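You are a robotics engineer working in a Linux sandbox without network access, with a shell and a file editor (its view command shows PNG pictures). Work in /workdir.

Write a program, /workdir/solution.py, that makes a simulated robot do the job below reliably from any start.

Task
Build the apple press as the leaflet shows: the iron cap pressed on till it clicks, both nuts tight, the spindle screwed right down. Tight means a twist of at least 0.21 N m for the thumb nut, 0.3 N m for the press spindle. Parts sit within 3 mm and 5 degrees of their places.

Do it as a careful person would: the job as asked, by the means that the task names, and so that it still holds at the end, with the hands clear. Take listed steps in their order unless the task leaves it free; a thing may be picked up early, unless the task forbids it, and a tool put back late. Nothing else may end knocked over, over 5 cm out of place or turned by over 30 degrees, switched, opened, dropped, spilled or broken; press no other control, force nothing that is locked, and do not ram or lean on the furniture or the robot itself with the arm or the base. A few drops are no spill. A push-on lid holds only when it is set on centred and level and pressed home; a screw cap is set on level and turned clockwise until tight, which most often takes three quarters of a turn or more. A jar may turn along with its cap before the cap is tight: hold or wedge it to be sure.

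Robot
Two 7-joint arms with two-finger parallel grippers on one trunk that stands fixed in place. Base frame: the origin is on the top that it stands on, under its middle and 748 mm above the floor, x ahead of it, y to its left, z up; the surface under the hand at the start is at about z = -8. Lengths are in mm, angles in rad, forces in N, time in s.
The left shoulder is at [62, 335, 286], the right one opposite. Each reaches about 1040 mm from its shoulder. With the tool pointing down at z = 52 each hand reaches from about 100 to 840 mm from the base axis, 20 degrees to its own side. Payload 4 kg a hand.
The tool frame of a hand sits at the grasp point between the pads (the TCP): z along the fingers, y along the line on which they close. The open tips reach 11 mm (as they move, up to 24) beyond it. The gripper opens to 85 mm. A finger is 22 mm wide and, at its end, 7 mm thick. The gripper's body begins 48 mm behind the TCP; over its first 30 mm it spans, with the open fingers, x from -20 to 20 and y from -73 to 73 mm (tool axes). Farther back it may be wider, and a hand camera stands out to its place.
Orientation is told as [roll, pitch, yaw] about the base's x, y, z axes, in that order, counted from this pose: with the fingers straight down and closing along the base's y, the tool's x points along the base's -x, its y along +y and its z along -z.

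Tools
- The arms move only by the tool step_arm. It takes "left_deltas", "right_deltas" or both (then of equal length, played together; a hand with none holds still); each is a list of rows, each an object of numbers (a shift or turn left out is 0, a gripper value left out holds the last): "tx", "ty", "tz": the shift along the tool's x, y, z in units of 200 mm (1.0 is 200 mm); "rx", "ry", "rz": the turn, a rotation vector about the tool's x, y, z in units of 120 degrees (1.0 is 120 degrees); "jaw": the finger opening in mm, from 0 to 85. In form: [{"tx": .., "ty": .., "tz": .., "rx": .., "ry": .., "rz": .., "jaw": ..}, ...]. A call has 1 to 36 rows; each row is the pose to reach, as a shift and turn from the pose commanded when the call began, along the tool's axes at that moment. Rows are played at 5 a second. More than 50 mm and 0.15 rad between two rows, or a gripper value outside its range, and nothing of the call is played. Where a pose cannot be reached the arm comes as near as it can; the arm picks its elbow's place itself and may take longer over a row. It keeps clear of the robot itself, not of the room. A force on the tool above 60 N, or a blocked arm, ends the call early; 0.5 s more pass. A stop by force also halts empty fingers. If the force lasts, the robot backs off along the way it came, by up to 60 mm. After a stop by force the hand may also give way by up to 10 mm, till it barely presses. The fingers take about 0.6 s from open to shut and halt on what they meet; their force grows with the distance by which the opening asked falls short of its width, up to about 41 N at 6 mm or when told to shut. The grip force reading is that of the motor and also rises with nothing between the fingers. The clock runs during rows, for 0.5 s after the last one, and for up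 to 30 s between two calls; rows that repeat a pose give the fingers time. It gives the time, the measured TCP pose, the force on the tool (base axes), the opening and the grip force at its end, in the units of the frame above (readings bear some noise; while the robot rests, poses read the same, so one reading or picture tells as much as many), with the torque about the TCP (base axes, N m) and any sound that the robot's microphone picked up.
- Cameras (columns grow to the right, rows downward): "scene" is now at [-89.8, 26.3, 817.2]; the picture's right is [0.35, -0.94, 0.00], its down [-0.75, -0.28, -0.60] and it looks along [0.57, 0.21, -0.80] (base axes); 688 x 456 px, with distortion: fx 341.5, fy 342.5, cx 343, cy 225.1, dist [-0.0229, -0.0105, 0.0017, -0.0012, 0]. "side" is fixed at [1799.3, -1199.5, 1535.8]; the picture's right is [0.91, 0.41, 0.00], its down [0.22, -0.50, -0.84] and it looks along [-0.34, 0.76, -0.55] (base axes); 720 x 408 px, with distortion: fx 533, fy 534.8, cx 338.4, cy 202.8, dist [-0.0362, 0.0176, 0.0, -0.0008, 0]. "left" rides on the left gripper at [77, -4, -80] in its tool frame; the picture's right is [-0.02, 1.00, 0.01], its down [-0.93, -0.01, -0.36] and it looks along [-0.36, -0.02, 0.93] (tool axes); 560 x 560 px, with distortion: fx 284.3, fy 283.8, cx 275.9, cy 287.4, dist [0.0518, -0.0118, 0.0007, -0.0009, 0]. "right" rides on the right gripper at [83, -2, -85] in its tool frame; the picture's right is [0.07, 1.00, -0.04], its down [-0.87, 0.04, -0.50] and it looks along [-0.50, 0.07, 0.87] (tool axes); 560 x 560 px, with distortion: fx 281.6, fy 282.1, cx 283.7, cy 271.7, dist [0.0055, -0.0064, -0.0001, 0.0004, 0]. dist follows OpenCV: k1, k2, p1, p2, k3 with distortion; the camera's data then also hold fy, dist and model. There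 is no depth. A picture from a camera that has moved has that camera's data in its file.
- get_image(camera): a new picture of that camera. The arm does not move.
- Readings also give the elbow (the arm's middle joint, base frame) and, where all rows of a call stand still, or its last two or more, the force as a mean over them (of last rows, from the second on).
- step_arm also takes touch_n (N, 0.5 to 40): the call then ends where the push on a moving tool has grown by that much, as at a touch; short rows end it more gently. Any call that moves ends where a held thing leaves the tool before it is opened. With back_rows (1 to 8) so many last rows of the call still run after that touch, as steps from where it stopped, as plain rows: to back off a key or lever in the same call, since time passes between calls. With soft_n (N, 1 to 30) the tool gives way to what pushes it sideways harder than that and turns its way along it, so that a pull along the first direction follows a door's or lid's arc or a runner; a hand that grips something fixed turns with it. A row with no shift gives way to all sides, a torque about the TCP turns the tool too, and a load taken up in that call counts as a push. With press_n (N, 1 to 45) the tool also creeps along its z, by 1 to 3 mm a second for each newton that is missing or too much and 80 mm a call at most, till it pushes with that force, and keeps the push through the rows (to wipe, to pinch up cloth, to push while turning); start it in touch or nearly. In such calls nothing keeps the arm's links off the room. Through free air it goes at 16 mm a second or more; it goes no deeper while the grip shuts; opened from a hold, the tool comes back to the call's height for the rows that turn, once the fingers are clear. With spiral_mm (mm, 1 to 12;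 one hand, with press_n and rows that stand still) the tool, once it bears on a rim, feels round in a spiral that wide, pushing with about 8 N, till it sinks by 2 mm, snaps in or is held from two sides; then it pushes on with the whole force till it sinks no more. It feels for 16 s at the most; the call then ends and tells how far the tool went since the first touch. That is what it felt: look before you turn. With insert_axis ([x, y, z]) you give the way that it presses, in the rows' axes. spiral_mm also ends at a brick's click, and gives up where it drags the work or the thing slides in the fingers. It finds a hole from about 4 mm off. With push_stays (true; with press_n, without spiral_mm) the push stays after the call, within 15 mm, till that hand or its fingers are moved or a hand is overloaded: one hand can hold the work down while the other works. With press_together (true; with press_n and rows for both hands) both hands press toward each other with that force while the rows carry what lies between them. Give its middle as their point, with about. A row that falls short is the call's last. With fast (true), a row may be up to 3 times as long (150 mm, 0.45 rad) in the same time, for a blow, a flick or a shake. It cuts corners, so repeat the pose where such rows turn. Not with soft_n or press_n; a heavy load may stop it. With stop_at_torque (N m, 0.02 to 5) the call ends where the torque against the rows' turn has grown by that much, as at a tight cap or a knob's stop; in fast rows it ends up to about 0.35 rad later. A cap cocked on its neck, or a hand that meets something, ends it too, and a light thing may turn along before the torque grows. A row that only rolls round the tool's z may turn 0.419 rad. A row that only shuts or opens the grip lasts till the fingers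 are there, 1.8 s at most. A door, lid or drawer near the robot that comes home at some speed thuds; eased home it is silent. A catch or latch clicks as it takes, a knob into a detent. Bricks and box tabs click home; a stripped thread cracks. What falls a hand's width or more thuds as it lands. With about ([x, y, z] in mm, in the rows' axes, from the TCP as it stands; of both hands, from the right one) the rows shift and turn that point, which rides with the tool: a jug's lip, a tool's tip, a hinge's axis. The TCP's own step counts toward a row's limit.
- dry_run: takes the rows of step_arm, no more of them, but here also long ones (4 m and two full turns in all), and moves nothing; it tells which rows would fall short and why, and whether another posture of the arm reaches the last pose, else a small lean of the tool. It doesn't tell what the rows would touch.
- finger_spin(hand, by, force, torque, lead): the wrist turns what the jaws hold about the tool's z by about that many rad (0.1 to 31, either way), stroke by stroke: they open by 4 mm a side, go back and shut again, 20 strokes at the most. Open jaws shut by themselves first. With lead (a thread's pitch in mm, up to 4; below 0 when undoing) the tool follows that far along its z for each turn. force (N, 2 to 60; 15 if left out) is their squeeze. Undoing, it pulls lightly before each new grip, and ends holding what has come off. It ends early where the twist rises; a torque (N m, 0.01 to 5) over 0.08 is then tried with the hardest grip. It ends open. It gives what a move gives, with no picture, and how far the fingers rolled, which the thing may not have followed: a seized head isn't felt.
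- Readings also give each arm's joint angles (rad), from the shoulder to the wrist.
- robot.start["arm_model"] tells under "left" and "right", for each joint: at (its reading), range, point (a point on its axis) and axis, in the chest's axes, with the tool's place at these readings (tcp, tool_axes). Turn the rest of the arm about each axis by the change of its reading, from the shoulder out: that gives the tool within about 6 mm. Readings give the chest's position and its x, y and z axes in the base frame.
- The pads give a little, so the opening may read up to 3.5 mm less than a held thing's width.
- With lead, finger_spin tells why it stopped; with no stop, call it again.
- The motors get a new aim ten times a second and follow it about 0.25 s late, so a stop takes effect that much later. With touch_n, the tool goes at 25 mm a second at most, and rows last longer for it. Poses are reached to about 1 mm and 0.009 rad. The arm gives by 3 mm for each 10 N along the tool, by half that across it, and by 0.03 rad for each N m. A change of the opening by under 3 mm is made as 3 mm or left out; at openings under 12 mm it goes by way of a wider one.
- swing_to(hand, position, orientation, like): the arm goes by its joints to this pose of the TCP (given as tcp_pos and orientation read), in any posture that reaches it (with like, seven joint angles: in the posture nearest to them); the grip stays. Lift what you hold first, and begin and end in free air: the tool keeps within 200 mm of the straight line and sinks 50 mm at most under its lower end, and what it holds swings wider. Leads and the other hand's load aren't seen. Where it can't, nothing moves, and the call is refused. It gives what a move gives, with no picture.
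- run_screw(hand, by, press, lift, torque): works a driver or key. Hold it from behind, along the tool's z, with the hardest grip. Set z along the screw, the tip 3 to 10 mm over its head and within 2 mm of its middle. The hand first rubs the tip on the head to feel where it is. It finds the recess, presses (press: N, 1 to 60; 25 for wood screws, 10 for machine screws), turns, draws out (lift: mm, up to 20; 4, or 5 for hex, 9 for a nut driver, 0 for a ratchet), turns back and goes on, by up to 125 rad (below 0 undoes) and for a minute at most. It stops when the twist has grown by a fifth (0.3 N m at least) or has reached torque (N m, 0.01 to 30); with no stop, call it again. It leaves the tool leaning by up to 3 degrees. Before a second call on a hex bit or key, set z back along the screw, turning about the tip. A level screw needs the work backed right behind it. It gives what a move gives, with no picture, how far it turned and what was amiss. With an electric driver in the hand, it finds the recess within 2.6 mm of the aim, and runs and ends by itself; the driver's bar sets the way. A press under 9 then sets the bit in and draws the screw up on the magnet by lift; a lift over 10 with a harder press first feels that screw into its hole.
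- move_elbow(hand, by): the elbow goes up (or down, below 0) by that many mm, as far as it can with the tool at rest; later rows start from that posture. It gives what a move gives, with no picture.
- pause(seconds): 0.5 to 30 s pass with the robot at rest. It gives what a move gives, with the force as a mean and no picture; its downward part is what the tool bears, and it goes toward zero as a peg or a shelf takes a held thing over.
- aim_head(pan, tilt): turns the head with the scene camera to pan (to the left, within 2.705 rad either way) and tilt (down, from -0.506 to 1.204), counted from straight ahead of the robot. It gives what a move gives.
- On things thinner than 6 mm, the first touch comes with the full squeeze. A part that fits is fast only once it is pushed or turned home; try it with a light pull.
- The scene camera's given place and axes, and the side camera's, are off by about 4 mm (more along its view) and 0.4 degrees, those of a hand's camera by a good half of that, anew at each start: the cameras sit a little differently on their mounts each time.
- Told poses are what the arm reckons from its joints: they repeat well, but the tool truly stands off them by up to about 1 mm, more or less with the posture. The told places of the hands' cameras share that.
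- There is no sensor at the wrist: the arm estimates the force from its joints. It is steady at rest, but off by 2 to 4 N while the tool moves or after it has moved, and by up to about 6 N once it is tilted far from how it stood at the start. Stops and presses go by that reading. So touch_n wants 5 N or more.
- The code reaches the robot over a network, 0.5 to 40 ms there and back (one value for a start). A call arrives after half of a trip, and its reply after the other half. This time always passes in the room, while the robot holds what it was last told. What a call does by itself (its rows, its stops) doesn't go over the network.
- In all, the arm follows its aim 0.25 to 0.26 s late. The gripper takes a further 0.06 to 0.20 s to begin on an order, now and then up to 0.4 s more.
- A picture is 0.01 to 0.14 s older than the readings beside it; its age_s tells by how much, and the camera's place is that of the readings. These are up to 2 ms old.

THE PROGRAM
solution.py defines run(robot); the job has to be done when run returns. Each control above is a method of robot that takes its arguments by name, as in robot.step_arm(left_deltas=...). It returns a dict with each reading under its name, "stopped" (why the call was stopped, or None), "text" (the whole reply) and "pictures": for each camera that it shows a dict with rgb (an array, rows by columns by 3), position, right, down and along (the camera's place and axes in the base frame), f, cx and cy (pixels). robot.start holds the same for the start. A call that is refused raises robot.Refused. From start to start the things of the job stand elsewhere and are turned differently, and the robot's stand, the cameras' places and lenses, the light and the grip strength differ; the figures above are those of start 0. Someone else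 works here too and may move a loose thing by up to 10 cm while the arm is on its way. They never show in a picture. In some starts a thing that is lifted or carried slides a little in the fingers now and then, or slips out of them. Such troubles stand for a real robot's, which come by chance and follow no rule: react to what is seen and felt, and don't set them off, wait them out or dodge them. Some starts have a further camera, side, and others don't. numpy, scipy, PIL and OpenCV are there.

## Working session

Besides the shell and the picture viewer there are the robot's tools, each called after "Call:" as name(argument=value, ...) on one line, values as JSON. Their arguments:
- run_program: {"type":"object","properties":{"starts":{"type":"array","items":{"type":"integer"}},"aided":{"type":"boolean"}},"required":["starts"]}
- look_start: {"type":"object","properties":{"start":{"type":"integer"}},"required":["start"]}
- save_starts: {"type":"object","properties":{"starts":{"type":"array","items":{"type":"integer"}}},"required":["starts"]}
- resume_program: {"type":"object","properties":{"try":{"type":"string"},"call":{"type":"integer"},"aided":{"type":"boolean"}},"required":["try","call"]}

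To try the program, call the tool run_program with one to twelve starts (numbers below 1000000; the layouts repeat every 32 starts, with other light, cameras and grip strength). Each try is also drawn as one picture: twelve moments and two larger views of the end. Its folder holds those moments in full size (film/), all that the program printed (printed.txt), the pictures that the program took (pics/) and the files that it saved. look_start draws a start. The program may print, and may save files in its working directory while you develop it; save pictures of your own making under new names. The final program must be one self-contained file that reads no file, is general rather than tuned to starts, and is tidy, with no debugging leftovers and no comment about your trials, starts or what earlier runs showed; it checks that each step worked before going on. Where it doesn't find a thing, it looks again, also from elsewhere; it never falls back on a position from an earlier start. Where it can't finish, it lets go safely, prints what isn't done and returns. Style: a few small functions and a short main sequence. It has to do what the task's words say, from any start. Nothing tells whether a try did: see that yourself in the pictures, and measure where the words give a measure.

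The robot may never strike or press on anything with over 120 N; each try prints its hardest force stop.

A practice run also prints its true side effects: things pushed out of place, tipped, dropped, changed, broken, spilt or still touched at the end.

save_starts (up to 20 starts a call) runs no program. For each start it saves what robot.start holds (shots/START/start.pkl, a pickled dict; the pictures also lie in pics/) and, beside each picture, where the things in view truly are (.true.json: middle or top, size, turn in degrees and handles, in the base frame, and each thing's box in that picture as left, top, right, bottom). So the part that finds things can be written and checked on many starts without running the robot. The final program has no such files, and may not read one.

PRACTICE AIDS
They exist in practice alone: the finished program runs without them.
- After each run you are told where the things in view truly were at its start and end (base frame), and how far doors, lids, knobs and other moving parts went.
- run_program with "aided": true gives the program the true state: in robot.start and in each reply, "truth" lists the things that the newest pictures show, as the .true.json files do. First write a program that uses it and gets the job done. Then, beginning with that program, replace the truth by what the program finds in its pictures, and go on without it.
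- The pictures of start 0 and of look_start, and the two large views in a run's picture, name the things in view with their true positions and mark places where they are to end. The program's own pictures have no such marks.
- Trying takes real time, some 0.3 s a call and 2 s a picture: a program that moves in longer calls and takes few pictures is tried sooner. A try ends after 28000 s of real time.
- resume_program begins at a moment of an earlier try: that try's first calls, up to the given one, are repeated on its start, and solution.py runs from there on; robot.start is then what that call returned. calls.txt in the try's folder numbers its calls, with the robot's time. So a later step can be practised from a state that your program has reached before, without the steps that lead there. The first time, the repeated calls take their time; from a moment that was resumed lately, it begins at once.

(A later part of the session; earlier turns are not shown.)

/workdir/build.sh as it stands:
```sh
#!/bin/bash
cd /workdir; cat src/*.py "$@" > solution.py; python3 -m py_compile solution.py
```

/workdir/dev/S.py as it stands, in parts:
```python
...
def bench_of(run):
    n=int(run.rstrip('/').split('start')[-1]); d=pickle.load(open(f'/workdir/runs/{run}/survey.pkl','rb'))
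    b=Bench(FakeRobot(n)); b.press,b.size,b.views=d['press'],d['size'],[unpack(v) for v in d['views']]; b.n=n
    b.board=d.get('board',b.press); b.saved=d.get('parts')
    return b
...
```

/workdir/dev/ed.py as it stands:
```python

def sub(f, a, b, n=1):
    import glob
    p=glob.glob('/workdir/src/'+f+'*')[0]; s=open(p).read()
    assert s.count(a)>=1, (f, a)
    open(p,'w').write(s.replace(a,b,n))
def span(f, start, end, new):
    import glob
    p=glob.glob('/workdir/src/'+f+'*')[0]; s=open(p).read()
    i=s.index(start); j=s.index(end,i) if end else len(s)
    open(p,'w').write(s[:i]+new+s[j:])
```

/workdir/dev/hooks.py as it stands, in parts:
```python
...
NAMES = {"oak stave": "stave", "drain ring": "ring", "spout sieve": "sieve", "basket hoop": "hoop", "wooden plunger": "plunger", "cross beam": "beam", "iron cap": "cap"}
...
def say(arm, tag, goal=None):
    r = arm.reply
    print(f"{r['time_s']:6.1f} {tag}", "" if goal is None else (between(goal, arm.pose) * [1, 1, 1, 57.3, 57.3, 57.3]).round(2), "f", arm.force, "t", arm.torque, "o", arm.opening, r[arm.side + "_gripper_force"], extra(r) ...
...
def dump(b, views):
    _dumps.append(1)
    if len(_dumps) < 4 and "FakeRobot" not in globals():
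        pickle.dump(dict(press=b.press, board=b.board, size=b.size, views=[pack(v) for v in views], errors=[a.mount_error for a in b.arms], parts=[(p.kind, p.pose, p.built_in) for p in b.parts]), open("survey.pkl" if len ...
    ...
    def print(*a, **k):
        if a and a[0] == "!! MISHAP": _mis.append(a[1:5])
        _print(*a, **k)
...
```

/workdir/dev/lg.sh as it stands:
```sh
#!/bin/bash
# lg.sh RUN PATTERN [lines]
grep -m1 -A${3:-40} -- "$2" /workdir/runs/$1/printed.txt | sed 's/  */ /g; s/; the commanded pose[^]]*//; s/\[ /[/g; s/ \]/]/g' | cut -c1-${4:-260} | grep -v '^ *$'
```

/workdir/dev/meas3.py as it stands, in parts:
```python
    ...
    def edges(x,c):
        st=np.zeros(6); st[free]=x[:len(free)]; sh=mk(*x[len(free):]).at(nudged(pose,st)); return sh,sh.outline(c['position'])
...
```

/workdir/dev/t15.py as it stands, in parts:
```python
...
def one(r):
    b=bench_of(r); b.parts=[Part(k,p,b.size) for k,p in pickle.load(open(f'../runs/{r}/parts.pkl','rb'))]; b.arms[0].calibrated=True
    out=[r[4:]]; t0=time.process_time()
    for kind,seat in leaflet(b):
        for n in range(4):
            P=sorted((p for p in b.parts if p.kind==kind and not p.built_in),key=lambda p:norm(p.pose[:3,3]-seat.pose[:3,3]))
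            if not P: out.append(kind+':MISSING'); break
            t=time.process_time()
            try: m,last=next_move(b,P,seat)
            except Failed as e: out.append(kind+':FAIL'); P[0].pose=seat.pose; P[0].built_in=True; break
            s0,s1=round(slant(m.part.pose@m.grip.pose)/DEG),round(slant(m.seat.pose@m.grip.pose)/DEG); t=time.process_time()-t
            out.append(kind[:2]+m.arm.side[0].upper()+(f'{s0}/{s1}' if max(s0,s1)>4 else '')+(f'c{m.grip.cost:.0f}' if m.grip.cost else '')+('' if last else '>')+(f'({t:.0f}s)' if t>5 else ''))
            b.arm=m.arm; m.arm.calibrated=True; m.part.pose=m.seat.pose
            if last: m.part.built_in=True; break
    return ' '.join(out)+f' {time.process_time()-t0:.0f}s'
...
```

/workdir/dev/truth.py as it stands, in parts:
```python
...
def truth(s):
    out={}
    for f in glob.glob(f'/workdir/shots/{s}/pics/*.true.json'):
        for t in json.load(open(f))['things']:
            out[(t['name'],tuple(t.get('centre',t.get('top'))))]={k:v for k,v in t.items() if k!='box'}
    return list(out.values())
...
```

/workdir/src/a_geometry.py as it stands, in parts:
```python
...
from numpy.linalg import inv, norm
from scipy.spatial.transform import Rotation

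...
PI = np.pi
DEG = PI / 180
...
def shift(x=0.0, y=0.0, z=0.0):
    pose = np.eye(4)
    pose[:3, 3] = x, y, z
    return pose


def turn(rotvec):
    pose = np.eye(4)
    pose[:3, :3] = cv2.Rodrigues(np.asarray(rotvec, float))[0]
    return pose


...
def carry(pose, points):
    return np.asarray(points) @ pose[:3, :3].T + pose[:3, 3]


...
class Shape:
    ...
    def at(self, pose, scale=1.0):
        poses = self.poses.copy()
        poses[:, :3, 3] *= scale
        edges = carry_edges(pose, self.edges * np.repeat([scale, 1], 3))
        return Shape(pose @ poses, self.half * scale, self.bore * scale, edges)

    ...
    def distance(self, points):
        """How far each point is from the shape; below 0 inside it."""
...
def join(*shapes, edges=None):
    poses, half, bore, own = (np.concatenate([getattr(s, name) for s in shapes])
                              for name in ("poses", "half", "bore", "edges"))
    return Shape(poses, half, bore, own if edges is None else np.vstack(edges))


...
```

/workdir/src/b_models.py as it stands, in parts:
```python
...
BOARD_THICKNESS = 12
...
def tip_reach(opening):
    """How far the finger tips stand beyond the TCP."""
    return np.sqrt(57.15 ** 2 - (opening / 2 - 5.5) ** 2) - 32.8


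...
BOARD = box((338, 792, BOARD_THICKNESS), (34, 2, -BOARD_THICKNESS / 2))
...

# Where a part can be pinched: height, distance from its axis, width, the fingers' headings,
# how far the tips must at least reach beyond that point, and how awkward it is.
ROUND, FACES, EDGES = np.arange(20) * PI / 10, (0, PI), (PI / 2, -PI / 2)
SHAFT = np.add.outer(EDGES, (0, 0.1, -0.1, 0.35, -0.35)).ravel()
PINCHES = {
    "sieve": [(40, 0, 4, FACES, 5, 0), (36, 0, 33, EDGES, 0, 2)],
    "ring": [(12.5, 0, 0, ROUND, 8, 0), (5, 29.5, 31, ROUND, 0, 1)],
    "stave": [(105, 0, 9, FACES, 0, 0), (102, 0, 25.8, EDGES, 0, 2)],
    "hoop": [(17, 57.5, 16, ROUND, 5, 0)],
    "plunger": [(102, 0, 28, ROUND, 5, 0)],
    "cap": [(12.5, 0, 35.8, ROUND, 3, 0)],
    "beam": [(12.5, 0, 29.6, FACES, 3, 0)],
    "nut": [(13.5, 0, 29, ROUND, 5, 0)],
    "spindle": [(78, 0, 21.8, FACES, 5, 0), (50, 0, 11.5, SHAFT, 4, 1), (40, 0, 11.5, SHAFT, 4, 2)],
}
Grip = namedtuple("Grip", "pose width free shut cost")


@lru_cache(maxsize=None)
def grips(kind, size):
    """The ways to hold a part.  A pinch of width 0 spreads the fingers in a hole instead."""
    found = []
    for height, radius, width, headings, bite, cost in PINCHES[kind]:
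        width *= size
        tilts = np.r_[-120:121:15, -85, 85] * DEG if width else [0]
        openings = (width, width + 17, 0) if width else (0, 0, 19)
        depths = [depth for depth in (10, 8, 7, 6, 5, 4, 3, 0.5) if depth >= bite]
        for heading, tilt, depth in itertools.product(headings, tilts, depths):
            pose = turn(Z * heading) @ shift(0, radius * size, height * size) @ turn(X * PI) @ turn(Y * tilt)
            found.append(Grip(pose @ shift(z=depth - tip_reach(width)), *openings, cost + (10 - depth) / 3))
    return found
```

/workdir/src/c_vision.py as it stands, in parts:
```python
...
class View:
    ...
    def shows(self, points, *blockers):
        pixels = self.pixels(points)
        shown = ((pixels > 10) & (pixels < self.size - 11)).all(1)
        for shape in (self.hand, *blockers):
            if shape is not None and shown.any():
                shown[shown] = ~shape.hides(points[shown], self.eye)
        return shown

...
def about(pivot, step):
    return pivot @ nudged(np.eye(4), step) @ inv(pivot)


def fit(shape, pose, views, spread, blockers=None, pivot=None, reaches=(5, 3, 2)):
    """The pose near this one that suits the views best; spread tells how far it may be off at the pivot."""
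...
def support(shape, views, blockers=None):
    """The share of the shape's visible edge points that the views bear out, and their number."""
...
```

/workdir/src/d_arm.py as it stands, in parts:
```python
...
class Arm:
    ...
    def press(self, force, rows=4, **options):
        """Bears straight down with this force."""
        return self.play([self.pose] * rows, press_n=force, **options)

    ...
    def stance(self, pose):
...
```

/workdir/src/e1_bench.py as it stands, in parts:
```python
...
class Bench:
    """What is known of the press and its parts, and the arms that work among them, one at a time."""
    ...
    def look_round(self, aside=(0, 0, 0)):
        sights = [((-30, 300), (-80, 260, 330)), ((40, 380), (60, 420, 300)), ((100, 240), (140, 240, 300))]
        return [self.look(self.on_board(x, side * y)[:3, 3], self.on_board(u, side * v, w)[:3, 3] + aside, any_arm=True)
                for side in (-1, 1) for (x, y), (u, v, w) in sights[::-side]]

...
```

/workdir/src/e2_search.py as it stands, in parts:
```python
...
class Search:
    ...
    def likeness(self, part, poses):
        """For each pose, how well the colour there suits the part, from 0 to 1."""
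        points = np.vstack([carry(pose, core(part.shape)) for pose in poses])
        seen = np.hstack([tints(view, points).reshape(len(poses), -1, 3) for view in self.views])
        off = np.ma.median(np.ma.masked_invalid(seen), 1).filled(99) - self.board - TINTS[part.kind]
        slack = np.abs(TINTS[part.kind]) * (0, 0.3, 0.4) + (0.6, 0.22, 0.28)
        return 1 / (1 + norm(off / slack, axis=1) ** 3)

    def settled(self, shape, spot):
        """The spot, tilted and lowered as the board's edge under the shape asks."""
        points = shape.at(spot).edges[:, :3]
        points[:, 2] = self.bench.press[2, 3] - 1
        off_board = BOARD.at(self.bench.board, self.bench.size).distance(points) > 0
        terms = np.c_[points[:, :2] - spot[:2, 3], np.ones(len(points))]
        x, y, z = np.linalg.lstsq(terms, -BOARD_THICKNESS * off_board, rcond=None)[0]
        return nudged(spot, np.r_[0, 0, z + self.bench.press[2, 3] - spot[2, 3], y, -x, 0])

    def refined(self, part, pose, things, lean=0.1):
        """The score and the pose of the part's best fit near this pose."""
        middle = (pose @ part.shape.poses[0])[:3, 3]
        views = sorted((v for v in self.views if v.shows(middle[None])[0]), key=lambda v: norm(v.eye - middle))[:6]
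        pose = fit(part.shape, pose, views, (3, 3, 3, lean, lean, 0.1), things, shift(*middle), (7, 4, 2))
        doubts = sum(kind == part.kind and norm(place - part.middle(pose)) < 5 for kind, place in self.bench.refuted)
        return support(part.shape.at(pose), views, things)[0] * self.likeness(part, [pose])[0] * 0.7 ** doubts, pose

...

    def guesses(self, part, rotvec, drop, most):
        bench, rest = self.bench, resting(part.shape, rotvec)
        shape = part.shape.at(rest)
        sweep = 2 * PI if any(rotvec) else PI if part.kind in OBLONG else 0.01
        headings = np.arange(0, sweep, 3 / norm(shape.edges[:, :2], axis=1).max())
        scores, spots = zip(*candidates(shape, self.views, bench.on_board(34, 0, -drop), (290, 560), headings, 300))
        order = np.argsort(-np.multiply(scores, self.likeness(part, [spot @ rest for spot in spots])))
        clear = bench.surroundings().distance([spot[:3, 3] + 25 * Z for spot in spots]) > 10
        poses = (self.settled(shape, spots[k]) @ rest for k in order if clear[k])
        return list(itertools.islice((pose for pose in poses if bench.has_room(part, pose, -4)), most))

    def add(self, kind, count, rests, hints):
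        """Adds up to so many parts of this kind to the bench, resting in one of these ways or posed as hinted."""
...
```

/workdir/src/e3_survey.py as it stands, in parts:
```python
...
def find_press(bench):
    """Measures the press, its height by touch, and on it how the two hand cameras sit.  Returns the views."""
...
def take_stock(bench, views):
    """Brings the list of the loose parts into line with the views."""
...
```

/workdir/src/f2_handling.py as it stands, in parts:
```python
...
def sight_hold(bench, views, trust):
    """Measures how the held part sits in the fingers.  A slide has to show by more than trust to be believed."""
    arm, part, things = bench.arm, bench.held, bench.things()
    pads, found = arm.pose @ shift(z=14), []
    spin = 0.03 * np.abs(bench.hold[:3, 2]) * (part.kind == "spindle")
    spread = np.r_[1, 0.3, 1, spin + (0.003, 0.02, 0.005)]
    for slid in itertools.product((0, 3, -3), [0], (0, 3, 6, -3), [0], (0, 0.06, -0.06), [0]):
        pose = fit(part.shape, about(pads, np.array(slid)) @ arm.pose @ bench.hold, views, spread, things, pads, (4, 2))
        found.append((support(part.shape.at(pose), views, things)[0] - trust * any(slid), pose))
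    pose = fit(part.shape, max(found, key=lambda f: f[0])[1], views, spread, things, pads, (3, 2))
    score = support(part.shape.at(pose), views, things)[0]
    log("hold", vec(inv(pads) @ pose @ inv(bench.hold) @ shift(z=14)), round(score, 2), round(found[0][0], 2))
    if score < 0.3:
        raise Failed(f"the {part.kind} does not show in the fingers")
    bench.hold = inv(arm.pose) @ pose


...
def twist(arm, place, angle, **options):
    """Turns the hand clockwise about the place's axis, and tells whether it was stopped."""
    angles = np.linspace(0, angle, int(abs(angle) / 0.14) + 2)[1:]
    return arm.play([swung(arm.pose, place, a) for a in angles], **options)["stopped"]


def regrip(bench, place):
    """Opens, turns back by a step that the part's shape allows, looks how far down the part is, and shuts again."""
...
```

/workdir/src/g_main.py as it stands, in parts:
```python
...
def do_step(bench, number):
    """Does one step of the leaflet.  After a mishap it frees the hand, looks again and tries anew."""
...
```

View /workdir/view/a.png

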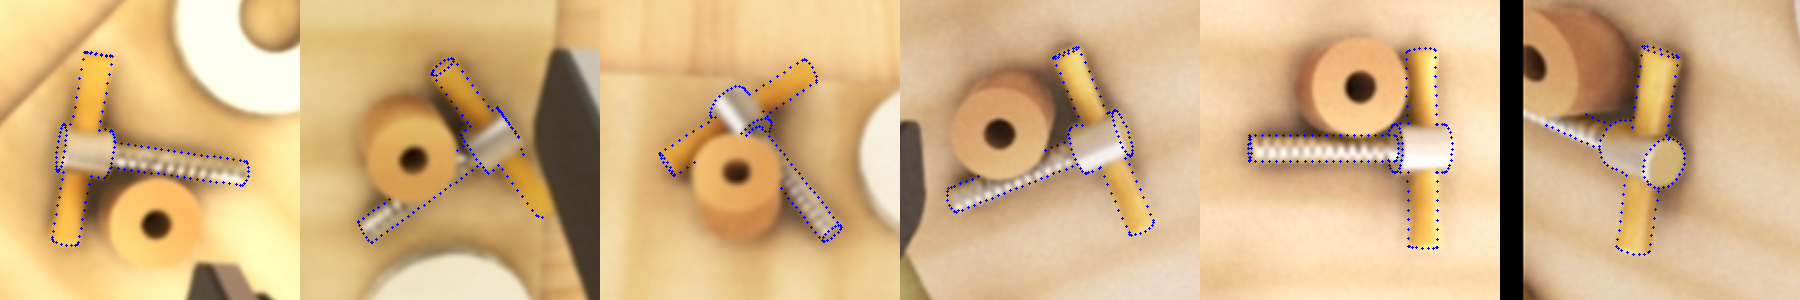

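```bash
cd /workdir && python3 - <<'E'
import sys; sys.path.insert(0,'dev')
from ed import *
span('b_', '# Where a part can be pinched', None, '''ROUND, FACES, EDGES = np.arange(20) * PI / 10, (0, PI), (PI / 2, -PI / 2)


def round_axis(height, headings, radius=0):
    return [turn(Z * heading) @ shift(0, radius, height) for heading in headings]


# Where a part can be pinched: the places, with y across the fingers, the width there,
# how far the tips must at least reach beyond the place, and how awkward the pinch is.
PINCHES = {
    "sieve": [(round_axis(40, FACES), 4, 5, 0), (round_axis(36, EDGES), 33, 0, 2)],
    "ring": [(round_axis(12.5, ROUND), 0, 8, 0), (round_axis(5, ROUND, 29.5), 31, 0, 1)],
    "stave": [(round_axis(105, FACES), 9, 0, 0), (round_axis(102, EDGES), 25.8, 0, 2)],
    "hoop": [(round_axis(17, ROUND, 57.5), 16, 5, 0)],
    "plunger": [(round_axis(102, ROUND), 28, 5, 0)],
    "cap": [(round_axis(12.5, ROUND), 35.8, 3, 0)],
    "beam": [(round_axis(12.5, FACES), 29.6, 3, 0)],
    "nut": [(round_axis(13.5, ROUND), 29, 5, 0)],
    "spindle": [(round_axis(78, FACES), 21.8, 5, 0),
                (round_axis(50, np.add.outer(EDGES, (0, 0.1, -0.1, 0.35, -0.35)).ravel()), 11.5, 4, 1),
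                ([shift(x, 0, 76.2) @ turn(X * (side + lean))
                  for x in (25, -25) for side in EDGES for lean in (0.08, -0.08)], 11.5, 4, 3)],
}
Grip = namedtuple("Grip", "pose width free shut cost")


@lru_cache(maxsize=None)
def grips(kind, size):
    """The ways to hold a part.  A pinch of width 0 spreads the fingers in a hole instead."""
    found = []
    for places, width, bite, cost in PINCHES[kind]:
        width *= size
        tilts = np.r_[-120:121:15, -85, 85] * DEG if width else [0]
        openings = (width, width + 17, 0) if width else (0, 0, 19)
        depths = [depth for depth in (10, 8, 7, 6, 5, 4, 3, 0.5) if depth >= bite]
        for place, tilt, depth in itertools.product(places, tilts, depths):
            pose = shift(*place[:3, 3] * (size - 1)) @ place @ turn(X * PI) @ turn(Y * tilt)
            found.append(Grip(pose @ shift(z=depth - tip_reach(width)), *openings, cost + (10 - depth) / 3))
    return found


''')
sub('a_','from scipy.spatial','from scipy.optimize import linprog\nfrom scipy.spatial')
span('e2','    def settled','    def refined','''    def settled(self, part, pose):
        """The pose, tilted and lowered till the part rests on the board or on the table beside it."""
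        bench, middle, points = self.bench, part.middle(pose), carry(pose, part.shape.edges[:, :3])
        heights = points[:, 2] - bench.board[2, 3]
        beside = BOARD.at(bench.board, bench.size).distance(points - np.outer(heights + 1, Z)) > 0
        x, y, z = linprog(Z, (middle - points) * (1, 1, 0) - Z, heights + BOARD_THICKNESS * bench.size * beside,
                          bounds=[(-0.25, 0.25), (-0.25, 0.25), (None, None)]).x
        return about(shift(*middle), np.r_[0, 0, z, y, -x, 0]) @ pose

''')
span('e2', '    def refined', '    def guesses', '''    def refined(self, part, pose, things, spread=(3, 3, 3, 0.1, 0.1, 0.1)):
        """The score and the pose of the part's best fit near this pose."""
        middle = (pose @ part.shape.poses[0])[:3, 3]
        views = sorted((v for v in self.views if v.shows(middle[None])[0]), key=lambda v: norm(v.eye - middle))[:6]
        pose = fit(part.shape, pose, views, spread, things, shift(*middle), (7, 4, 2))
        doubts = sum(kind == part.kind and norm(place - part.middle(pose)) < 5 for kind, place in self.bench.refuted)
        return support(part.shape.at(pose), views, things)[0] * self.likeness(part, [pose])[0] * 0.7 ** doubts, pose

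    def polished(self, part, pose, things, tries):
        """Like refined, but it also tries so many other leans, and prefers a part that rests by itself."""
        best = self.refined(part, pose, things)
        for a in np.arange(tries) * 2.4:
            lean = about(shift(*(best[1] @ part.shape.poses[0])[:3, 3]), np.r_[0, 0, 0, np.cos(a), np.sin(a), 0] / 9)
            best = max(best, self.refined(part, lean @ best[1], things), key=lambda found: found[0])
        rested = self.refined(part, self.settled(part, best[1]), things, (3, 3, 0.2, 0, 0, 0.1))
        return rested if rested[0] > best[0] - 0.05 else best

''')
sub('e2','poses = (self.settled(shape, spots[k]) @ rest for k','poses = (self.settled(part, spots[k] @ rest) for k')
sub('f2','''    spin = 0.03 * np.abs(bench.hold[:3, 2]) * (part.kind == "spindle")
    spread = np.r_[1, 0.3, 1, spin + (0.003, 0.02, 0.005)]
''','''    spread = (1, 0.3, 1, 0.02, 0.02, 0.02) if part.kind == "spindle" else (1, 0.3, 1, 0.003, 0.02, 0.005)
''')
E
cat > dev/t20.py <<'E'
from S import *
from multiprocessing import Pool
import io,contextlib
cv2.setNumThreads(1)
H={'stave':57.5,'ring':4.4,'sieve':22,'hoop':8.5,'plunger':58,'beam':11,'cap':7.3}
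def one(r):
    b=bench_of(r); f=io.StringIO(); t=time.process_time()
    with contextlib.redirect_stdout(f): take_stock(b,b.views)
    pickle.dump([(p.kind,p.pose) for p in b.parts],open(f'../runs/{r}/parts.pkl','wb'))
    err=[]
    for q in truth(b.n%32):
        k=NAMES.get(q['name'])
        P=[p for p in b.parts if p.kind==k]
        if P:
            d=lambda p:norm((carry(p.pose,Z*H[k]*b.size)-q['centre'])[:2]); p=min(P,key=d); tl=np.arccos(min(1,p.pose[2,2]))/DEG
            if d(p)>2.5 or abs(tl-q.get('tilt',0))>2: err.append(f"{k}:{d(p):.1f}mm,{tl:.0f}/{q.get('tilt',0)}")
    err+=[f"nut{np.arccos(min(1,p.pose[2,2]))/DEG:.0f}" for p in b.parts if p.kind=='nut' and p.pose[2,2]<0.9995]
    err+=[f"sp z{p.pose[2,3]-b.press[2,3]:.1f} {p.pose[2,0]:.2f} {p.pose[2,2]:.2f}" for p in b.parts if p.kind=='spindle']
    return r[9:]+f' n={len(b.parts)} '+' '.join(l.split()[1][:3]+l.split()[2][1:] for l in f.getvalue().splitlines())+f' {" ".join(err)} {time.process_time()-t:.0f}s'
for r in Pool(2).imap(one,sys.argv[1:]): print(r.replace('np.float64',''),flush=True)
E
./build.sh dev/hooks.py && cd dev && (python3 t20.py $(cd ../runs; ls -d 01[019]_*) > ../view/t20.txt 2>&1 ; python3 t15.py $(cd ../runs; ls -d 01[019]_*) > ../view/t15.txt 2>&1; cat ../view/t20.txt ../view/t15.txt)
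```

```text
0 n=19 hoo.75 bea.46 rin.8 plu.57 sta.59 cap.77 nut.7 nut.67 spi.41 sie.59 sp z-6.4 -0.17 0.12 80s
13 n=19 hoo.73 bea.6 rin.78 plu.58 sta.49 sta.49 sta.48 cap.7 nut.61 nut.57 spi.35 sie.52 cap:0.8mm,5/0 sp z-6.0 -0.14 0.09 75s
2 n=19 hoo.79 bea.77 rin.83 plu.64 sta.54 cap.76 nut.56 nut.55 spi.43 sie.57 sp z5.2 -0.06 0.08 73s
multiprocessing.pool.RemoteTraceback: 
"""
Traceback (most recent call last):
  File "/workdir/dev/t20.py", line 7, in one
    b=bench_of(r); f=io.StringIO(); t=time.process_time()
  File "/workdir/dev/S.py", line 24, in bench_of
    n=int(run.rstrip('/').split('start')[-1]); d=pickle.load(open(f'/workdir/runs/{run}/survey.pkl','rb'))
                                                             ~~~~^^^^^^^^^^^^^^^^^^^^^^^^^^^^^^^^^^^^^^^^
FileNotFoundError: [Errno 2] No such file or directory: '/workdir/runs/011_start1/survey.pkl'
"""

The above exception was the direct cause of the following exception:

Traceback (most recent call last):
  File "/workdir/dev/t20.py", line 20, in <module>
    for r in Pool(2).imap(one,sys.argv[1:]): print(r.replace('np.float64',''),flush=True)
             ~~~~~~~~~~~~^^^^^^^^^^^^^^^^^^
FileNotFoundError: [Errno 2] No such file or directory: '/workdir/runs/011_start1/survey.pkl'
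start0 siL riLc1 stL stL stL stL stL stL stL stL stL stL hoL plL caL beL nuL nuL spL5/85c2>(8s) spL 27s
start13 siL riLc1 stL stL stL stL stL stL stL stL stL stL hoL plL10/0 caL26/30c1 beL nuL nuL spL12/85c2>(7s) spL 31s
start2 siL riRc3>(7s) riRc1 stR stR stR stR stR stR stR stR stR15/15 stR hoR plR caR beL30/30c1 nuL nuL(5s) spR3/85c2>(9s) spR 41s
multiprocessing.pool.RemoteTraceback: 
"""
Traceback (most recent call last):
  File "/workdir/dev/t15.py", line 6, in one
    b=bench_of(r); b.parts=[Part(k,p,b.size) for k,p in pickle.load(open(f'../runs/{r}/parts.pkl','rb'))]; b.arms[0].calibrated=True
  File "/workdir/dev/S.py", line 24, in bench_of
    n=int(run.rstrip('/').split('start')[-1]); d=pickle.load(open(f'/workdir/runs/{run}/survey.pkl','rb'))
                                                             ~~~~^^^^^^^^^^^^^^^^^^^^^^^^^^^^^^^^^^^^^^^^
FileNotFoundError: [Errno 2] No such file or directory: '/workdir/runs/011_start1/survey.pkl'
"""

The above exception was the direct cause of the following exception:

Traceback (most recent call last):
  File "/workdir/dev/t15.py", line 21, in <module>
    for r in Pool(2).imap(one,runs): print(r,flush=True)
             ~~~~~~~~~~~~^^^^^^^^^^
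FileNotFoundError: [Errno 2] No such file or directory: '/workdir/runs/011_start1/survey.pkl'
```

```bash
cd /workdir && sed -i 's/best\[0\] - 0.05 else best/best[0] - 0.1 else best/' src/e2_search.py && cat > dev/x7.py <<'E'
def screw_down(bench, place, tight):
    arm = bench.arm
    for k in range(2):
        twist(arm, place, min(2.85 - arm.stance(arm.pose)[6], 3.2), press_n=4, stop_at_torque=0.4)
        say(arm, f"stroke {arm.stance(arm.pose)[6]:.2f} {(arm.pose @ bench.hold)[2, 3] - place[2, 3]:.1f}")
        regrip(bench, place)
_confirm = confirm
def confirm(bench, part, place):
    if part.kind != "spindle": _confirm(bench, part, place)
def run(robot):
    bench = Bench(robot)
    take_stock(bench, find_press(bench) + bench.look_round())
    try:
        do_step(bench, 15); do_step(bench, 18)
    except Failed as e: print("Not done", e)
E
./build.sh dev/x7.py dev/hooks.py
```

```text
(no output)
```

Call:
run_program(starts=[1,6,3,13,2,14])

```text
start 1: the program ran to its end; ended at 692 s after 284 calls; force stops 0; side effects: none; picture: runs/020_start1/film.png
truly, at the start (base frame, mm): oak stave middle [530.0, -80.0, 65.0], turned -90.0 degrees; oak stave middle [510.0, -49.0, 65.0], turned -90.0 degrees; oak stave middle [490.0, 1.0, 65.0], turned -100.0 degrees; oak stave middle [484.0, 46.0, 65.0], turned -89.0 degrees; oak stave middle [510.0, 86.0, 65.0], turned -90.0 degrees; oak stave middle [407.0, -94.0, 65.0], turned 92.0 degrees; oak stave middle [386.0, -38.0, 65.0], turned -91.0 degrees; oak stave middle [427.0, 10.0, 65.0], turned -91.0 degrees; oak stave middle [408.0, 41.0, 65.0], turned -90.0 degrees; oak stave middle [425.0, 93.0, 65.0], turned 84.0 degrees; drain ring middle [614.0, 593.0, 13.0], turned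 115.0 degrees; spout sieve middle [619.0, 353.0, 30.0], turned -94.0 degrees; basket hoop middle [390.0, 442.0, 17.0], turned 36.0 degrees; wooden plunger middle [364.0, 596.0, 66.0], turned -49.0 degrees; cross beam middle [606.0, 8.0, 20.0], turned 85.0 degrees; iron cap middle [591.0, 488.0, 16.0], turned -147.0 degrees
truly, at the end (base frame, mm): oak stave middle [530.0, -80.0, 65.0], turned -90.0 degrees; oak stave middle [510.0, -49.0, 65.0], turned -90.0 degrees; oak stave middle [490.0, 1.0, 65.0], turned -100.0 degrees; oak stave middle [484.0, 46.0, 65.0], turned -89.0 degrees; oak stave middle [510.0, 86.0, 65.0], turned -90.0 degrees; oak stave middle [407.0, -94.0, 65.0], turned 92.0 degrees; oak stave middle [386.0, -38.0, 65.0], turned -91.0 degrees; oak stave middle [427.0, 10.0, 65.0], turned -91.0 degrees; oak stave middle [408.0, 41.0, 65.0], turned -90.0 degrees; oak stave middle [425.0, 93.0, 65.0], turned 84.0 degrees; drain ring middle [614.0, 593.0, 13.0], turned 115.0 degrees; spout sieve middle [646.0, 347.0, 11.0], turned -97.0 degrees; basket hoop middle [390.0, 442.0, 17.0], turned 36.0 degrees; wooden plunger middle [364.0, 596.0, 66.0], turned -49.0 degrees; cross beam middle [477.0, 273.0, 64.0], turned 133.0 degrees; iron cap middle [591.0, 488.0, 16.0], turned -147.0 degrees
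                                                                                                                                                                                                                                                                                                                                                                                                                                                                                                                                                                                                                                                                                                                                                                                                                                                                                                                                                                                                                                                                                                                                                                                                                                                                                                                                                                                                                                                                                                                                                                                                                                                                                                                                                                                                                                                                                                                                                                                                                                                                                                                                                                                                                             
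SUMMARY [(18, 1, "Failed('the spindle has not taken the thread')", 347.8), (18, 2, "Failed('no loose spindle is to be seen')", 402.8), (18, 3, "Failed('no loose spindle is to be seen')", 490.5), (18, 4, "Failed('no loose spindle is to be seen')", 579.6), (18, 5, "Failed('no loose spindle is to be seen')", 661.0)] [(327.1, 'heard: thud')] cpu 468 real 1569

start 6: the program ran to its end; ended at 721 s after 270 calls; force stops 0; side effects: none; picture: runs/020_start6/film.png
truly, at the start (base frame, mm): oak stave middle [590.0, -253.0, 62.0], turned -86.0 degrees; oak stave middle [569.0, -212.0, 62.0], turned -80.0 degrees; oak stave middle [588.0, -165.0, 62.0], turned -89.0 degrees; oak stave middle [567.0, -109.0, 62.0], turned -75.0 degrees; oak stave middle [587.0, -77.0, 62.0], turned -89.0 degrees; oak stave middle [489.0, -255.0, 62.0], turned -89.0 degrees; oak stave middle [488.0, -211.0, 62.0], turned -89.0 degrees; oak stave middle [488.0, -167.0, 62.0], turned -89.0 degrees; oak stave middle [504.0, -123.0, 62.0], turned 89.0 degrees; oak stave middle [508.0, -63.0, 62.0], turned -76.0 degrees; drain ring middle [640.0, 271.0, 11.0], turned -21.0 degrees; spout sieve middle [656.0, 189.0, 28.0], turned -92.0 degrees; basket hoop middle [386.0, 281.0, 15.0], turned -13.0 degrees; wooden plunger middle [425.0, 455.0, 63.0], turned 132.0 degrees; cross beam middle [665.0, -229.0, 18.0], turned -86.0 degrees; iron cap middle [705.0, 311.0, 14.0], turned -131.0 degrees
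truly, at the end (base frame, mm): oak stave middle [590.0, -253.0, 62.0], turned -86.0 degrees; oak stave middle [569.0, -212.0, 62.0], turned -80.0 degrees; oak stave middle [588.0, -165.0, 62.0], turned -89.0 degrees; oak stave middle [567.0, -109.0, 62.0], turned -75.0 degrees; oak stave middle [587.0, -77.0, 62.0], turned -89.0 degrees; oak stave middle [489.0, -255.0, 62.0], turned -89.0 degrees; oak stave middle [488.0, -211.0, 62.0], turned -89.0 degrees; oak stave middle [488.0, -167.0, 62.0], turned -89.0 degrees; oak stave middle [504.0, -123.0, 62.0], turned 89.0 degrees; oak stave middle [508.0, -63.0, 62.0], turned -76.0 degrees; drain ring middle [640.0, 271.0, 11.0], turned -21.0 degrees; spout sieve middle [656.0, 189.0, 28.0], turned -92.0 degrees; basket hoop middle [386.0, 281.0, 15.0], turned -13.0 degrees; wooden plunger middle [425.0, 455.0, 63.0], turned 132.0 degrees; cross beam middle [523.0, 89.0, 64.0], turned 75.0 degrees; iron cap middle [705.0, 311.0, 14.0], turned -131.0 degrees
                                                                                                                                                                                                                                                                                                                                                                                                                                                                                                                                                                                                                                                                                                                                                                                                                                                                                                                                                                                                                                                                                                                                                                                                                                                                                                                                                                                                                             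                                                                                                                                                                                                                                                                                                                                                                                                                                                                                                                                                                                                                                                                                                                                                                      
SUMMARY [(18, 1, "Failed('the spindle has not taken the thread')", 282.7), (18, 2, "Failed('no loose spindle is to be seen')", 322.7), (18, 3, "Failed('no loose spindle is to be seen')", 406.4), (18, 4, "Failed('the spindle cannot be gripped where it lies')", 558.5), (18, 5, "Failed('the spindle cannot be gripped where it lies')", 690.0)] [(262.0, 'heard: thud')] cpu 399 real 1500

start 3: the program ran to its end; ended at 638 s after 250 calls; force stops 0; side effects: none; picture: runs/020_start3/film.png
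truly, at the start (base frame, mm): oak stave middle [518.0, -150.0, 61.0], turned -86.0 degrees; oak stave middle [492.0, -114.0, 61.0], turned -71.0 degrees; oak stave middle [530.0, -52.0, 61.0], turned -91.0 degrees; oak stave middle [509.0, -17.0, 61.0], turned -86.0 degrees; oak stave middle [506.0, 27.0, 61.0], turned -86.0 degrees; oak stave middle [417.0, -156.0, 61.0], turned -86.0 degrees; oak stave middle [393.0, -99.0, 61.0], turned -72.0 degrees; oak stave middle [411.0, -68.0, 61.0], turned -86.0 degrees; oak stave middle [385.0, -23.0, 61.0], turned -78.0 degrees; oak stave middle [405.0, 21.0, 61.0], turned -86.0 degrees; drain ring middle [573.0, 401.0, 10.0], turned -49.0 degrees; spout sieve middle [579.0, 308.0, 27.0], turned -86.0 degrees; basket hoop middle [348.0, 432.0, 14.0], turned 118.0 degrees; wooden plunger middle [311.0, 607.0, 56.0], turned -123.0 degrees; cross beam middle [585.0, -139.0, 16.0], turned -108.0 degrees; iron cap middle [585.0, 521.0, 13.0], turned 48.0 degrees
truly, at the end (base frame, mm): oak stave middle [518.0, -150.0, 61.0], turned -86.0 degrees; oak stave middle [492.0, -114.0, 61.0], turned -71.0 degrees; oak stave middle [530.0, -52.0, 61.0], turned -91.0 degrees; oak stave middle [509.0, -17.0, 61.0], turned -86.0 degrees; oak stave middle [506.0, 27.0, 61.0], turned -86.0 degrees; oak stave middle [417.0, -156.0, 61.0], turned -86.0 degrees; oak stave middle [393.0, -99.0, 61.0], turned -72.0 degrees; oak stave middle [411.0, -68.0, 61.0], turned -86.0 degrees; oak stave middle [385.0, -23.0, 61.0], turned -78.0 degrees; oak stave middle [405.0, 21.0, 61.0], turned -86.0 degrees; drain ring middle [573.0, 401.0, 10.0], turned -49.0 degrees; spout sieve middle [579.0, 308.0, 27.0], turned -86.0 degrees; basket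 hoop middle [348.0, 432.0, 14.0], turned 118.0 degrees; wooden plunger middle [311.0, 607.0, 56.0], turned -123.0 degrees; cross beam middle [441.0, 192.0, 62.0], turned -57.0 degrees; iron cap middle [585.0, 521.0, 13.0], turned 48.0 degrees
                                                                                                                                                                                                                                                                                                                                                                                                                                                                                                                                                                                                                                                                                                                                                                                                                                                                                                                                                                                                                                                                                                                                                                                                                                                                                                                                                                                                                                                                                                                                                                                                                                                                                                                                                                                                                                                                                                                                                                                                                                                                                                                                                                                                                             
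SUMMARY [(18, 1, "Failed('the spindle has not taken the thread')", 296.4), (18, 2, "Failed('no loose spindle is to be seen')", 349.3), (18, 3, "Failed('no loose spindle is to be seen')", 435.6), (18, 4, "Failed('no loose spindle is to be seen')", 526.5), (18, 5, "Failed('no loose spindle is to be seen')", 606.4)] [(275.5, 'heard: thud')] cpu 586 real 1710

start 13: the program ran to its end; ended at 696 s after 265 calls; force stops 0; side effects: none; picture: runs/020_start13/film.png
truly, at the start (base frame, mm): oak stave middle [277.0, -197.0, 62.0], turned -148.0 degrees; oak stave middle [321.0, -188.0, 62.0], turned 40.0 degrees; oak stave middle [353.0, -158.0, 62.0], turned 43.0 degrees; oak stave middle [385.0, -128.0, 62.0], turned -137.0 degrees; oak stave middle [410.0, -83.0, 62.0], turned -136.0 degrees; oak stave middle [204.0, -133.0, 62.0], turned -150.0 degrees; oak stave middle [252.0, -115.0, 62.0], turned -137.0 degrees; oak stave middle [284.0, -85.0, 62.0], turned -134.0 degrees; oak stave middle [303.0, -31.0, 62.0], turned -119.0 degrees; oak stave middle [348.0, -25.0, 62.0], turned 46.0 degrees; drain ring middle [704.0, 135.0, 11.0], turned 7.0 degrees; spout sieve middle [683.0, 45.0, 28.0], turned -146.0 degrees; basket hoop middle [607.0, 216.0, 15.0], turned -118.0 degrees; wooden plunger middle [658.0, 431.0, 58.0], turned 145.0 degrees; cross beam middle [336.0, -259.0, 18.0], turned 44.0 degrees; iron cap middle [853.0, 211.0, 14.0], turned 169.0 degrees
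truly, at the end (base frame, mm): oak stave middle [277.0, -197.0, 62.0], turned -148.0 degrees; oak stave middle [321.0, -188.0, 62.0], turned 40.0 degrees; oak stave middle [353.0, -158.0, 62.0], turned 43.0 degrees; oak stave middle [385.0, -128.0, 62.0], turned -137.0 degrees; oak stave middle [410.0, -83.0, 62.0], turned -136.0 degrees; oak stave middle [204.0, -133.0, 62.0], turned -150.0 degrees; oak stave middle [252.0, -115.0, 62.0], turned -137.0 degrees; oak stave middle [284.0, -85.0, 62.0], turned -134.0 degrees; oak stave middle [303.0, -31.0, 62.0], turned -119.0 degrees; oak stave middle [348.0, -25.0, 62.0], turned 46.0 degrees; drain ring middle [704.0, 135.0, 11.0], turned 7.0 degrees; spout sieve middle [683.0, 45.0, 28.0], turned -146.0 degrees; basket hoop middle [607.0, 216.0, 15.0], turned -118.0 degrees; wooden plunger middle [658.0, 431.0, 58.0], turned 145.0 degrees; cross beam middle [496.0, 62.0, 63.0], turned 29.0 degrees; iron cap middle [853.0, 211.0, 14.0], turned 169.0 degrees
                                                                                                                                                                                                                                                                                                                                                                                                                                                                                                                                                                                                                                                                                                                                                                                                                                                                                                                                                                                                                                                                                                                                                                                                                                                                                                                                                                                                                            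                                                                                                                                                                                                                                                                                                                                                                                                                                                                                                                                                                                                                                                                                                                                                                            
SUMMARY [(18, 1, "Failed('the spindle has not taken the thread')", 280.4), (18, 2, "Failed('no loose spindle is to be seen')", 332.6), (18, 3, "Failed('the arm did not get there')", 418.3), (18, 4, "Failed('the spindle cannot be gripped where it lies')", 532.5), (18, 5, "Failed('the spindle cannot be gripped where it lies')", 667.0)] [(260.8, 'heard: thud')] cpu 418 real 1530

start 2: the program ran to its end; ended at 642 s after 243 calls; force stops 0; side effects: none; picture: runs/020_start2/film.png
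truly, at the start (base frame, mm): oak stave middle [761.0, -222.0, 60.0], turned -44.0 degrees; oak stave middle [742.0, -180.0, 60.0], turned -44.0 degrees; oak stave middle [711.0, -150.0, 60.0], turned -44.0 degrees; oak stave middle [673.0, -136.0, 60.0], turned -44.0 degrees; oak stave middle [647.0, -90.0, 60.0], turned -44.0 degrees; oak stave middle [690.0, -292.0, 60.0], turned -54.0 degrees; oak stave middle [673.0, -252.0, 60.0], turned -48.0 degrees; oak stave middle [642.0, -222.0, 60.0], turned -44.0 degrees; oak stave middle [610.0, -192.0, 60.0], turned -42.0 degrees; oak stave middle [578.0, -139.0, 60.0], turned -29.0 degrees; drain ring middle [338.0, 342.0, 10.0], turned -140.0 degrees; spout sieve middle [513.0, 164.0, 26.0], turned -44.0 degrees; basket hoop middle [236.0, 50.0, 14.0], turned 119.0 degrees; wooden plunger middle [147.0, 170.0, 61.0], turned 136.0 degrees; cross beam middle [789.0, -98.0, 16.0], turned -53.0 degrees; iron cap middle [392.0, 175.0, 13.0], turned 110.0 degrees
truly, at the end (base frame, mm): oak stave middle [761.0, -222.0, 60.0], turned -44.0 degrees; oak stave middle [742.0, -180.0, 60.0], turned -44.0 degrees; oak stave middle [711.0, -150.0, 60.0], turned -44.0 degrees; oak stave middle [673.0, -136.0, 60.0], turned -44.0 degrees; oak stave middle [647.0, -90.0, 60.0], turned -44.0 degrees; oak stave middle [690.0, -292.0, 60.0], turned -54.0 degrees; oak stave middle [673.0, -252.0, 60.0], turned -48.0 degrees; oak stave middle [642.0, -222.0, 60.0], turned -44.0 degrees; oak stave middle [610.0, -192.0, 60.0], turned -42.0 degrees; oak stave middle [578.0, -139.0, 60.0], turned -29.0 degrees; drain ring middle [338.0, 342.0, 10.0], turned -140.0 degrees; spout sieve middle [513.0, 164.0, 26.0], turned -44.0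 degrees; basket hoop middle [236.0, 50.0, 14.0], turned 119.0 degrees; wooden plunger middle [147.0, 170.0, 61.0], turned 136.0 degrees; cross beam middle [490.0, -26.0, 62.0], turned -3.0 degrees; iron cap middle [392.0, 175.0, 13.0], turned 110.0 degrees
                                                                                                                                                                                                                                                                                                                                                                                                                                                                                                                                                                                                                                                                                                                                                                                                                                                                                                                                                                                                                                                                                                                                                                                                                                                                                                                                                                                                                                                                                                                                                                                                                                                                                                                                                                                                                                                                                                                                                                                                                                                                                                                                                                                                                             
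SUMMARY [(18, 1, "Failed('the spindle has not taken the thread')", 319.1), (18, 2, "Failed('no loose spindle is to be seen')", 367.1), (18, 3, "Failed('no loose spindle is to be seen')", 442.3), (18, 4, "Failed('no loose spindle is to be seen')", 533.6), (18, 5, "Failed('no loose spindle is to be seen')", 610.5)] [(298.4, 'heard: thud')] cpu 407 real 1495

start 14: the program ran to its end; ended at 637 s after 260 calls; force stops 0; side effects: none; picture: runs/020_start14/film.png
truly, at the start (base frame, mm): oak stave middle [574.0, -36.0, 58.0], turned -88.0 degrees; oak stave middle [566.0, 22.0, 58.0], turned -81.0 degrees; oak stave middle [592.0, 59.0, 58.0], turned 94.0 degrees; oak stave middle [588.0, 101.0, 58.0], turned -85.0 degrees; oak stave middle [584.0, 144.0, 58.0], turned -85.0 degrees; oak stave middle [502.0, -35.0, 58.0], turned -85.0 degrees; oak stave middle [518.0, 19.0, 58.0], turned -96.0 degrees; oak stave middle [494.0, 50.0, 58.0], turned -85.0 degrees; oak stave middle [491.0, 93.0, 58.0], turned -85.0 degrees; oak stave middle [504.0, 145.0, 58.0], turned -80.0 degrees; drain ring middle [589.0, 514.0, 8.0], turned 102.0 degrees; spout sieve middle [622.0, 417.0, 25.0], turned -75.0 degrees; basket hoop middle [448.0, 502.0, 12.0], turned -78.0 degrees; wooden plunger middle [380.0, 692.0, 54.0], turned -18.0 degrees; cross beam middle [655.0, 46.0, 15.0], turned -96.0 degrees; iron cap middle [655.0, 617.0, 11.0], turned -37.0 degrees
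truly, at the end (base frame, mm): oak stave middle [574.0, -36.0, 58.0], turned -88.0 degrees; oak stave middle [566.0, 22.0, 58.0], turned -81.0 degrees; oak stave middle [592.0, 59.0, 58.0], turned 94.0 degrees; oak stave middle [588.0, 101.0, 58.0], turned -85.0 degrees; oak stave middle [584.0, 144.0, 58.0], turned -85.0 degrees; oak stave middle [502.0, -35.0, 58.0], turned -85.0 degrees; oak stave middle [518.0, 19.0, 58.0], turned -96.0 degrees; oak stave middle [494.0, 50.0, 58.0], turned -85.0 degrees; oak stave middle [491.0, 93.0, 58.0], turned -85.0 degrees; oak stave middle [504.0, 145.0, 58.0], turned -80.0 degrees; drain ring middle [589.0, 514.0, 8.0], turned 102.0 degrees; spout sieve middle [622.0, 417.0, 25.0], turned -75.0 degrees; basket hoop middle [448.0, 502.0, 12.0], turned -78.0 degrees; wooden plunger middle [380.0, 692.0, 54.0], turned -18.0 degrees; cross beam middle [473.0, 284.0, 63.0], turned 135.0 degrees; iron cap middle [655.0, 617.0, 11.0], turned -37.0 degrees
                                                                                                                                                                                                                                                                                                                                                                                                                                                                                                                                                                                                                                                                                                                                                                                                                                                                                                                                                                                                                                                                                                                                                                                                                                                                                                                                                                                                                                          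                                                                                                                                                                                                                                                                                                                                                                                                                                                                                                                                                                                                                                                                                                                                                                                                         
SUMMARY [(18, 1, "Failed('the spindle has not taken the thread')", 293.0), (18, 2, "Failed('no loose spindle is to be seen')", 348.1), (18, 3, "Failed('no loose spindle is to be seen')", 436.0), (18, 4, "Failed('no loose spindle is to be seen')", 523.6), (18, 5, "Failed('no loose spindle is to be seen')", 605.7)] [] cpu 371 real 1321
```

```bash
cd /workdir && for s in 3 1; do dev/lg.sh 020_start$s "== beam" 29 170; echo; done
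```

```text
== beam right 0 0 0.0 True
 elbow 51 6
 pregrasp [0.41 -0.93 0.08 -0.02 0.02 -0.54] (0.81, 162)
 162.5 at [-0.03 -0.82 -0.5 0.23 0.07 -0.09] f [-1.3 0.6 0.6] t [-0.13 -0.12 0.16] o 45.2 0.0 []
 164.2 shut 28.5 [-0.13 -0.72 -0.5 0.23 0.07 -0.09] f [-1.8 0.7 0.9] t [-0.26 -0.1 0.12] o 28.7 21.1 []
 hold [-0.79 -0.06 -0.56 0.05 -0.44 -0.23] 0.78 0.78
 host [0.19 -1.22 0.17 0. 0. 0.01] (0.83, 279)
 down [0.17 -0.49 0.01 0.06 -0.03 0.09] [-0.6 -1.4 4.7]
 seated [0.17 -0.05 0.03 0.02 -0.07 -0.06] (0.77, 146)
 studied [560.03 541.7 10.85 57.52 -80.12 -90.28] 0.4
== spindle left 2 85 2.0 False
 pregrasp [-0.52 -1.83 -0.17 -1.67 0.3 -2.01] (0.58, 143)
 223.4 at [0.13 -0.4 0.59 0.06 0.01 0.09] f [2.2 1.9 -0.8] t [-0.18 0.28 -0.1] o 27.5 0.0 []
 224.5 shut 11.1 [0.03 -0.6 0.49 0.04 -0.05 0.03] f [2. 1.7 -0.2] t [-0.19 0.26 -0.1] o 10.9 20.4 []
 hold [0.25 -0.12 0.14 -1.43 -1.03 0.] 0.51 0.51
 host [0.7 0.6 -0.14 0. 0. 0.02] (0.58, 74)
 down [-0.16 -0.21 0.38 0.02 0.15 0.18] [3. 0.9 6.9]
 studied [432.76 186.94 179.17 -1.11 -0.52 146.3] 0.5
== spindle left 1 0 0.0 True
 pregrasp [1.17 -0.63 0.05 -0.08 -1.27 0.5] (0.57, 102)
 268.8 at [-1. 0.59 -0.22 0.05 0.1 -0.19] f [1.6 0.1 1.4] t [-0.28 0.19 -0.07] o 38.4 0.0 []
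 270.0 shut 21.0 [-0.5 0.09 0.18 0.05 0.1 -0.19] f [0.2 -0.8 1.1] t [-0.29 -0.06 -0.12] o 20.7 20.9 []
 ** 275.5 heard: thud
 hold [0.09 -0.07 0.28 -0.44 0.23 0.2] 0.55 0.54
 host [1.38 0.06 -0.17 0. 0. -0.] (0.48, 539)
 down [0.24 0.26 -3.16 -0.13 -0. -0.15] [1.3 0.1 -0.1]
 286.8 stroke 2.80 -28.5 f [1.6 0.2 -0.1] t [-0.11 0.19 -0.04] o 20.7 20.9 []
 stands [0.01 -0.1 -27.05 -0. -0.07 176.08] [-0.01 0.1 1.41 -0.04 0. -0.2] (0.18, 92)
!! MISHAP 18 1 Failed('the spindle has not taken the thread') 296.4 []
 gone plunger 0.44 [310.95 602.34 25.94]

== beam left 0 0 0.0 True
 pregrasp [-0.52 -0.42 0.11 -0.04 -0.07 -0.] (0.79, 172)
 165.7 at [-0.2 0.31 0.81 0.06 0.15 -0.11] f [0.9 -0.6 -0.6] t [0.03 0.19 0.11] o 46.5 0.1 []
 167.1 shut 28.9 [0.2 0.41 0.61 0.19 -0.38 -0.12] f [1.1 -0.1 0.4] t [-0.09 0.09 0.06] o 29.0 37.0 []
 hold [-0.15 0.19 0.13 0.08 -0.43 0.16] 0.71 0.7
 host [0.05 -0.08 0. 0. 0. 0.02] (0.79, 298)
 down [-0.18 -0.35 0.82 -0.03 0.03 -0.07] [0.3 0.1 -2.1]
 seated [-0.65 -0.58 0.36 0.07 -0.09 0.23] (0.73, 153)
 studied [554.27 551.15 14.37 36.16 -102.16 -112.78] 0.33
== spindle left 10 95 3.7 False
 pregrasp [-1.58 1.43 -0.32 1.3 1.4 0.79] (0.51, 146)
 225.8 at [-0.05 0.23 -0.82 -0.23 0.1 -0.06] f [0.9 1.1 0.3] t [-0.42 0.27 0.03] o 28.3 0.0 []
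 226.9 shut 11.2 [-0.25 0.03 0.38 -0. -0.3 -0.06] f [0.2 0.3 0.4] t [-0.31 0.2 0.1] o 12.2 37.0 []
 hold [-0.08 0.78 0.89 0.36 0.56 -0.56] 0.44 0.44
 host [-0.15 0.03 0.18 0. 0. 0.] (0.36, 46)
 down [-0.35 -0.78 0.45 0.06 -0. 0.12] [-0.8 1.6 2.2]
 studied [551.16 24.05 14.22 72.14 53.06 52.84] 0.31
== spindle left 2 85 2.0 False
 pregrasp [-2.64 -1.64 0.09 -1.4 1.5 -1.74] (0.4, 142)
 274.0 at [-0.03 0.06 -0.14 -0.01 0.03 0.1] f [0.6 -0.3 0.9] t [-0.11 0.19 0.06] o 28.3 0.2 []
 275.0 shut 11.2 [-0.03 0.16 -0.24 -0.01 0.03 0.1] f [0.6 -0.1 0.9] t [-0.1 0.18 0.06] o 11.2 36.4 []
 hold [-0.51 0.19 -0.59 -1.59 -0.57 -0.05] 0.55 0.55
 host [-0.02 0.12 -0.19 0. 0. 0.04] (0.53, 81)
 down [-0.27 -0.16 0.51 -0.16 0.08 0.26] [-0.1 -3.2 -0.9]
 studied [447.2 251.83 185.24 -0.47 -0.11 142.28] 0.5
== spindle left 0 0 0.0 True
 pregrasp [0.57 -0.14 0.05 0. -0.54 0.01] (0.65, 102)
 320.4 at [0.46 -0.33 0.27 0.2 0.21 -0.02] f [0.3 1.1 1.2] t [-0.26 0.05 -0.01] o 38.8 0.1 []
 321.6 shut 21.2 [0.56 -0.33 0.17 0.2 0.21 -0.02] f [0.3 1. 1.3] t [-0.25 0.04 -0.01] o 21.3 36.8 []
 ** 327.1 heard: thud
```

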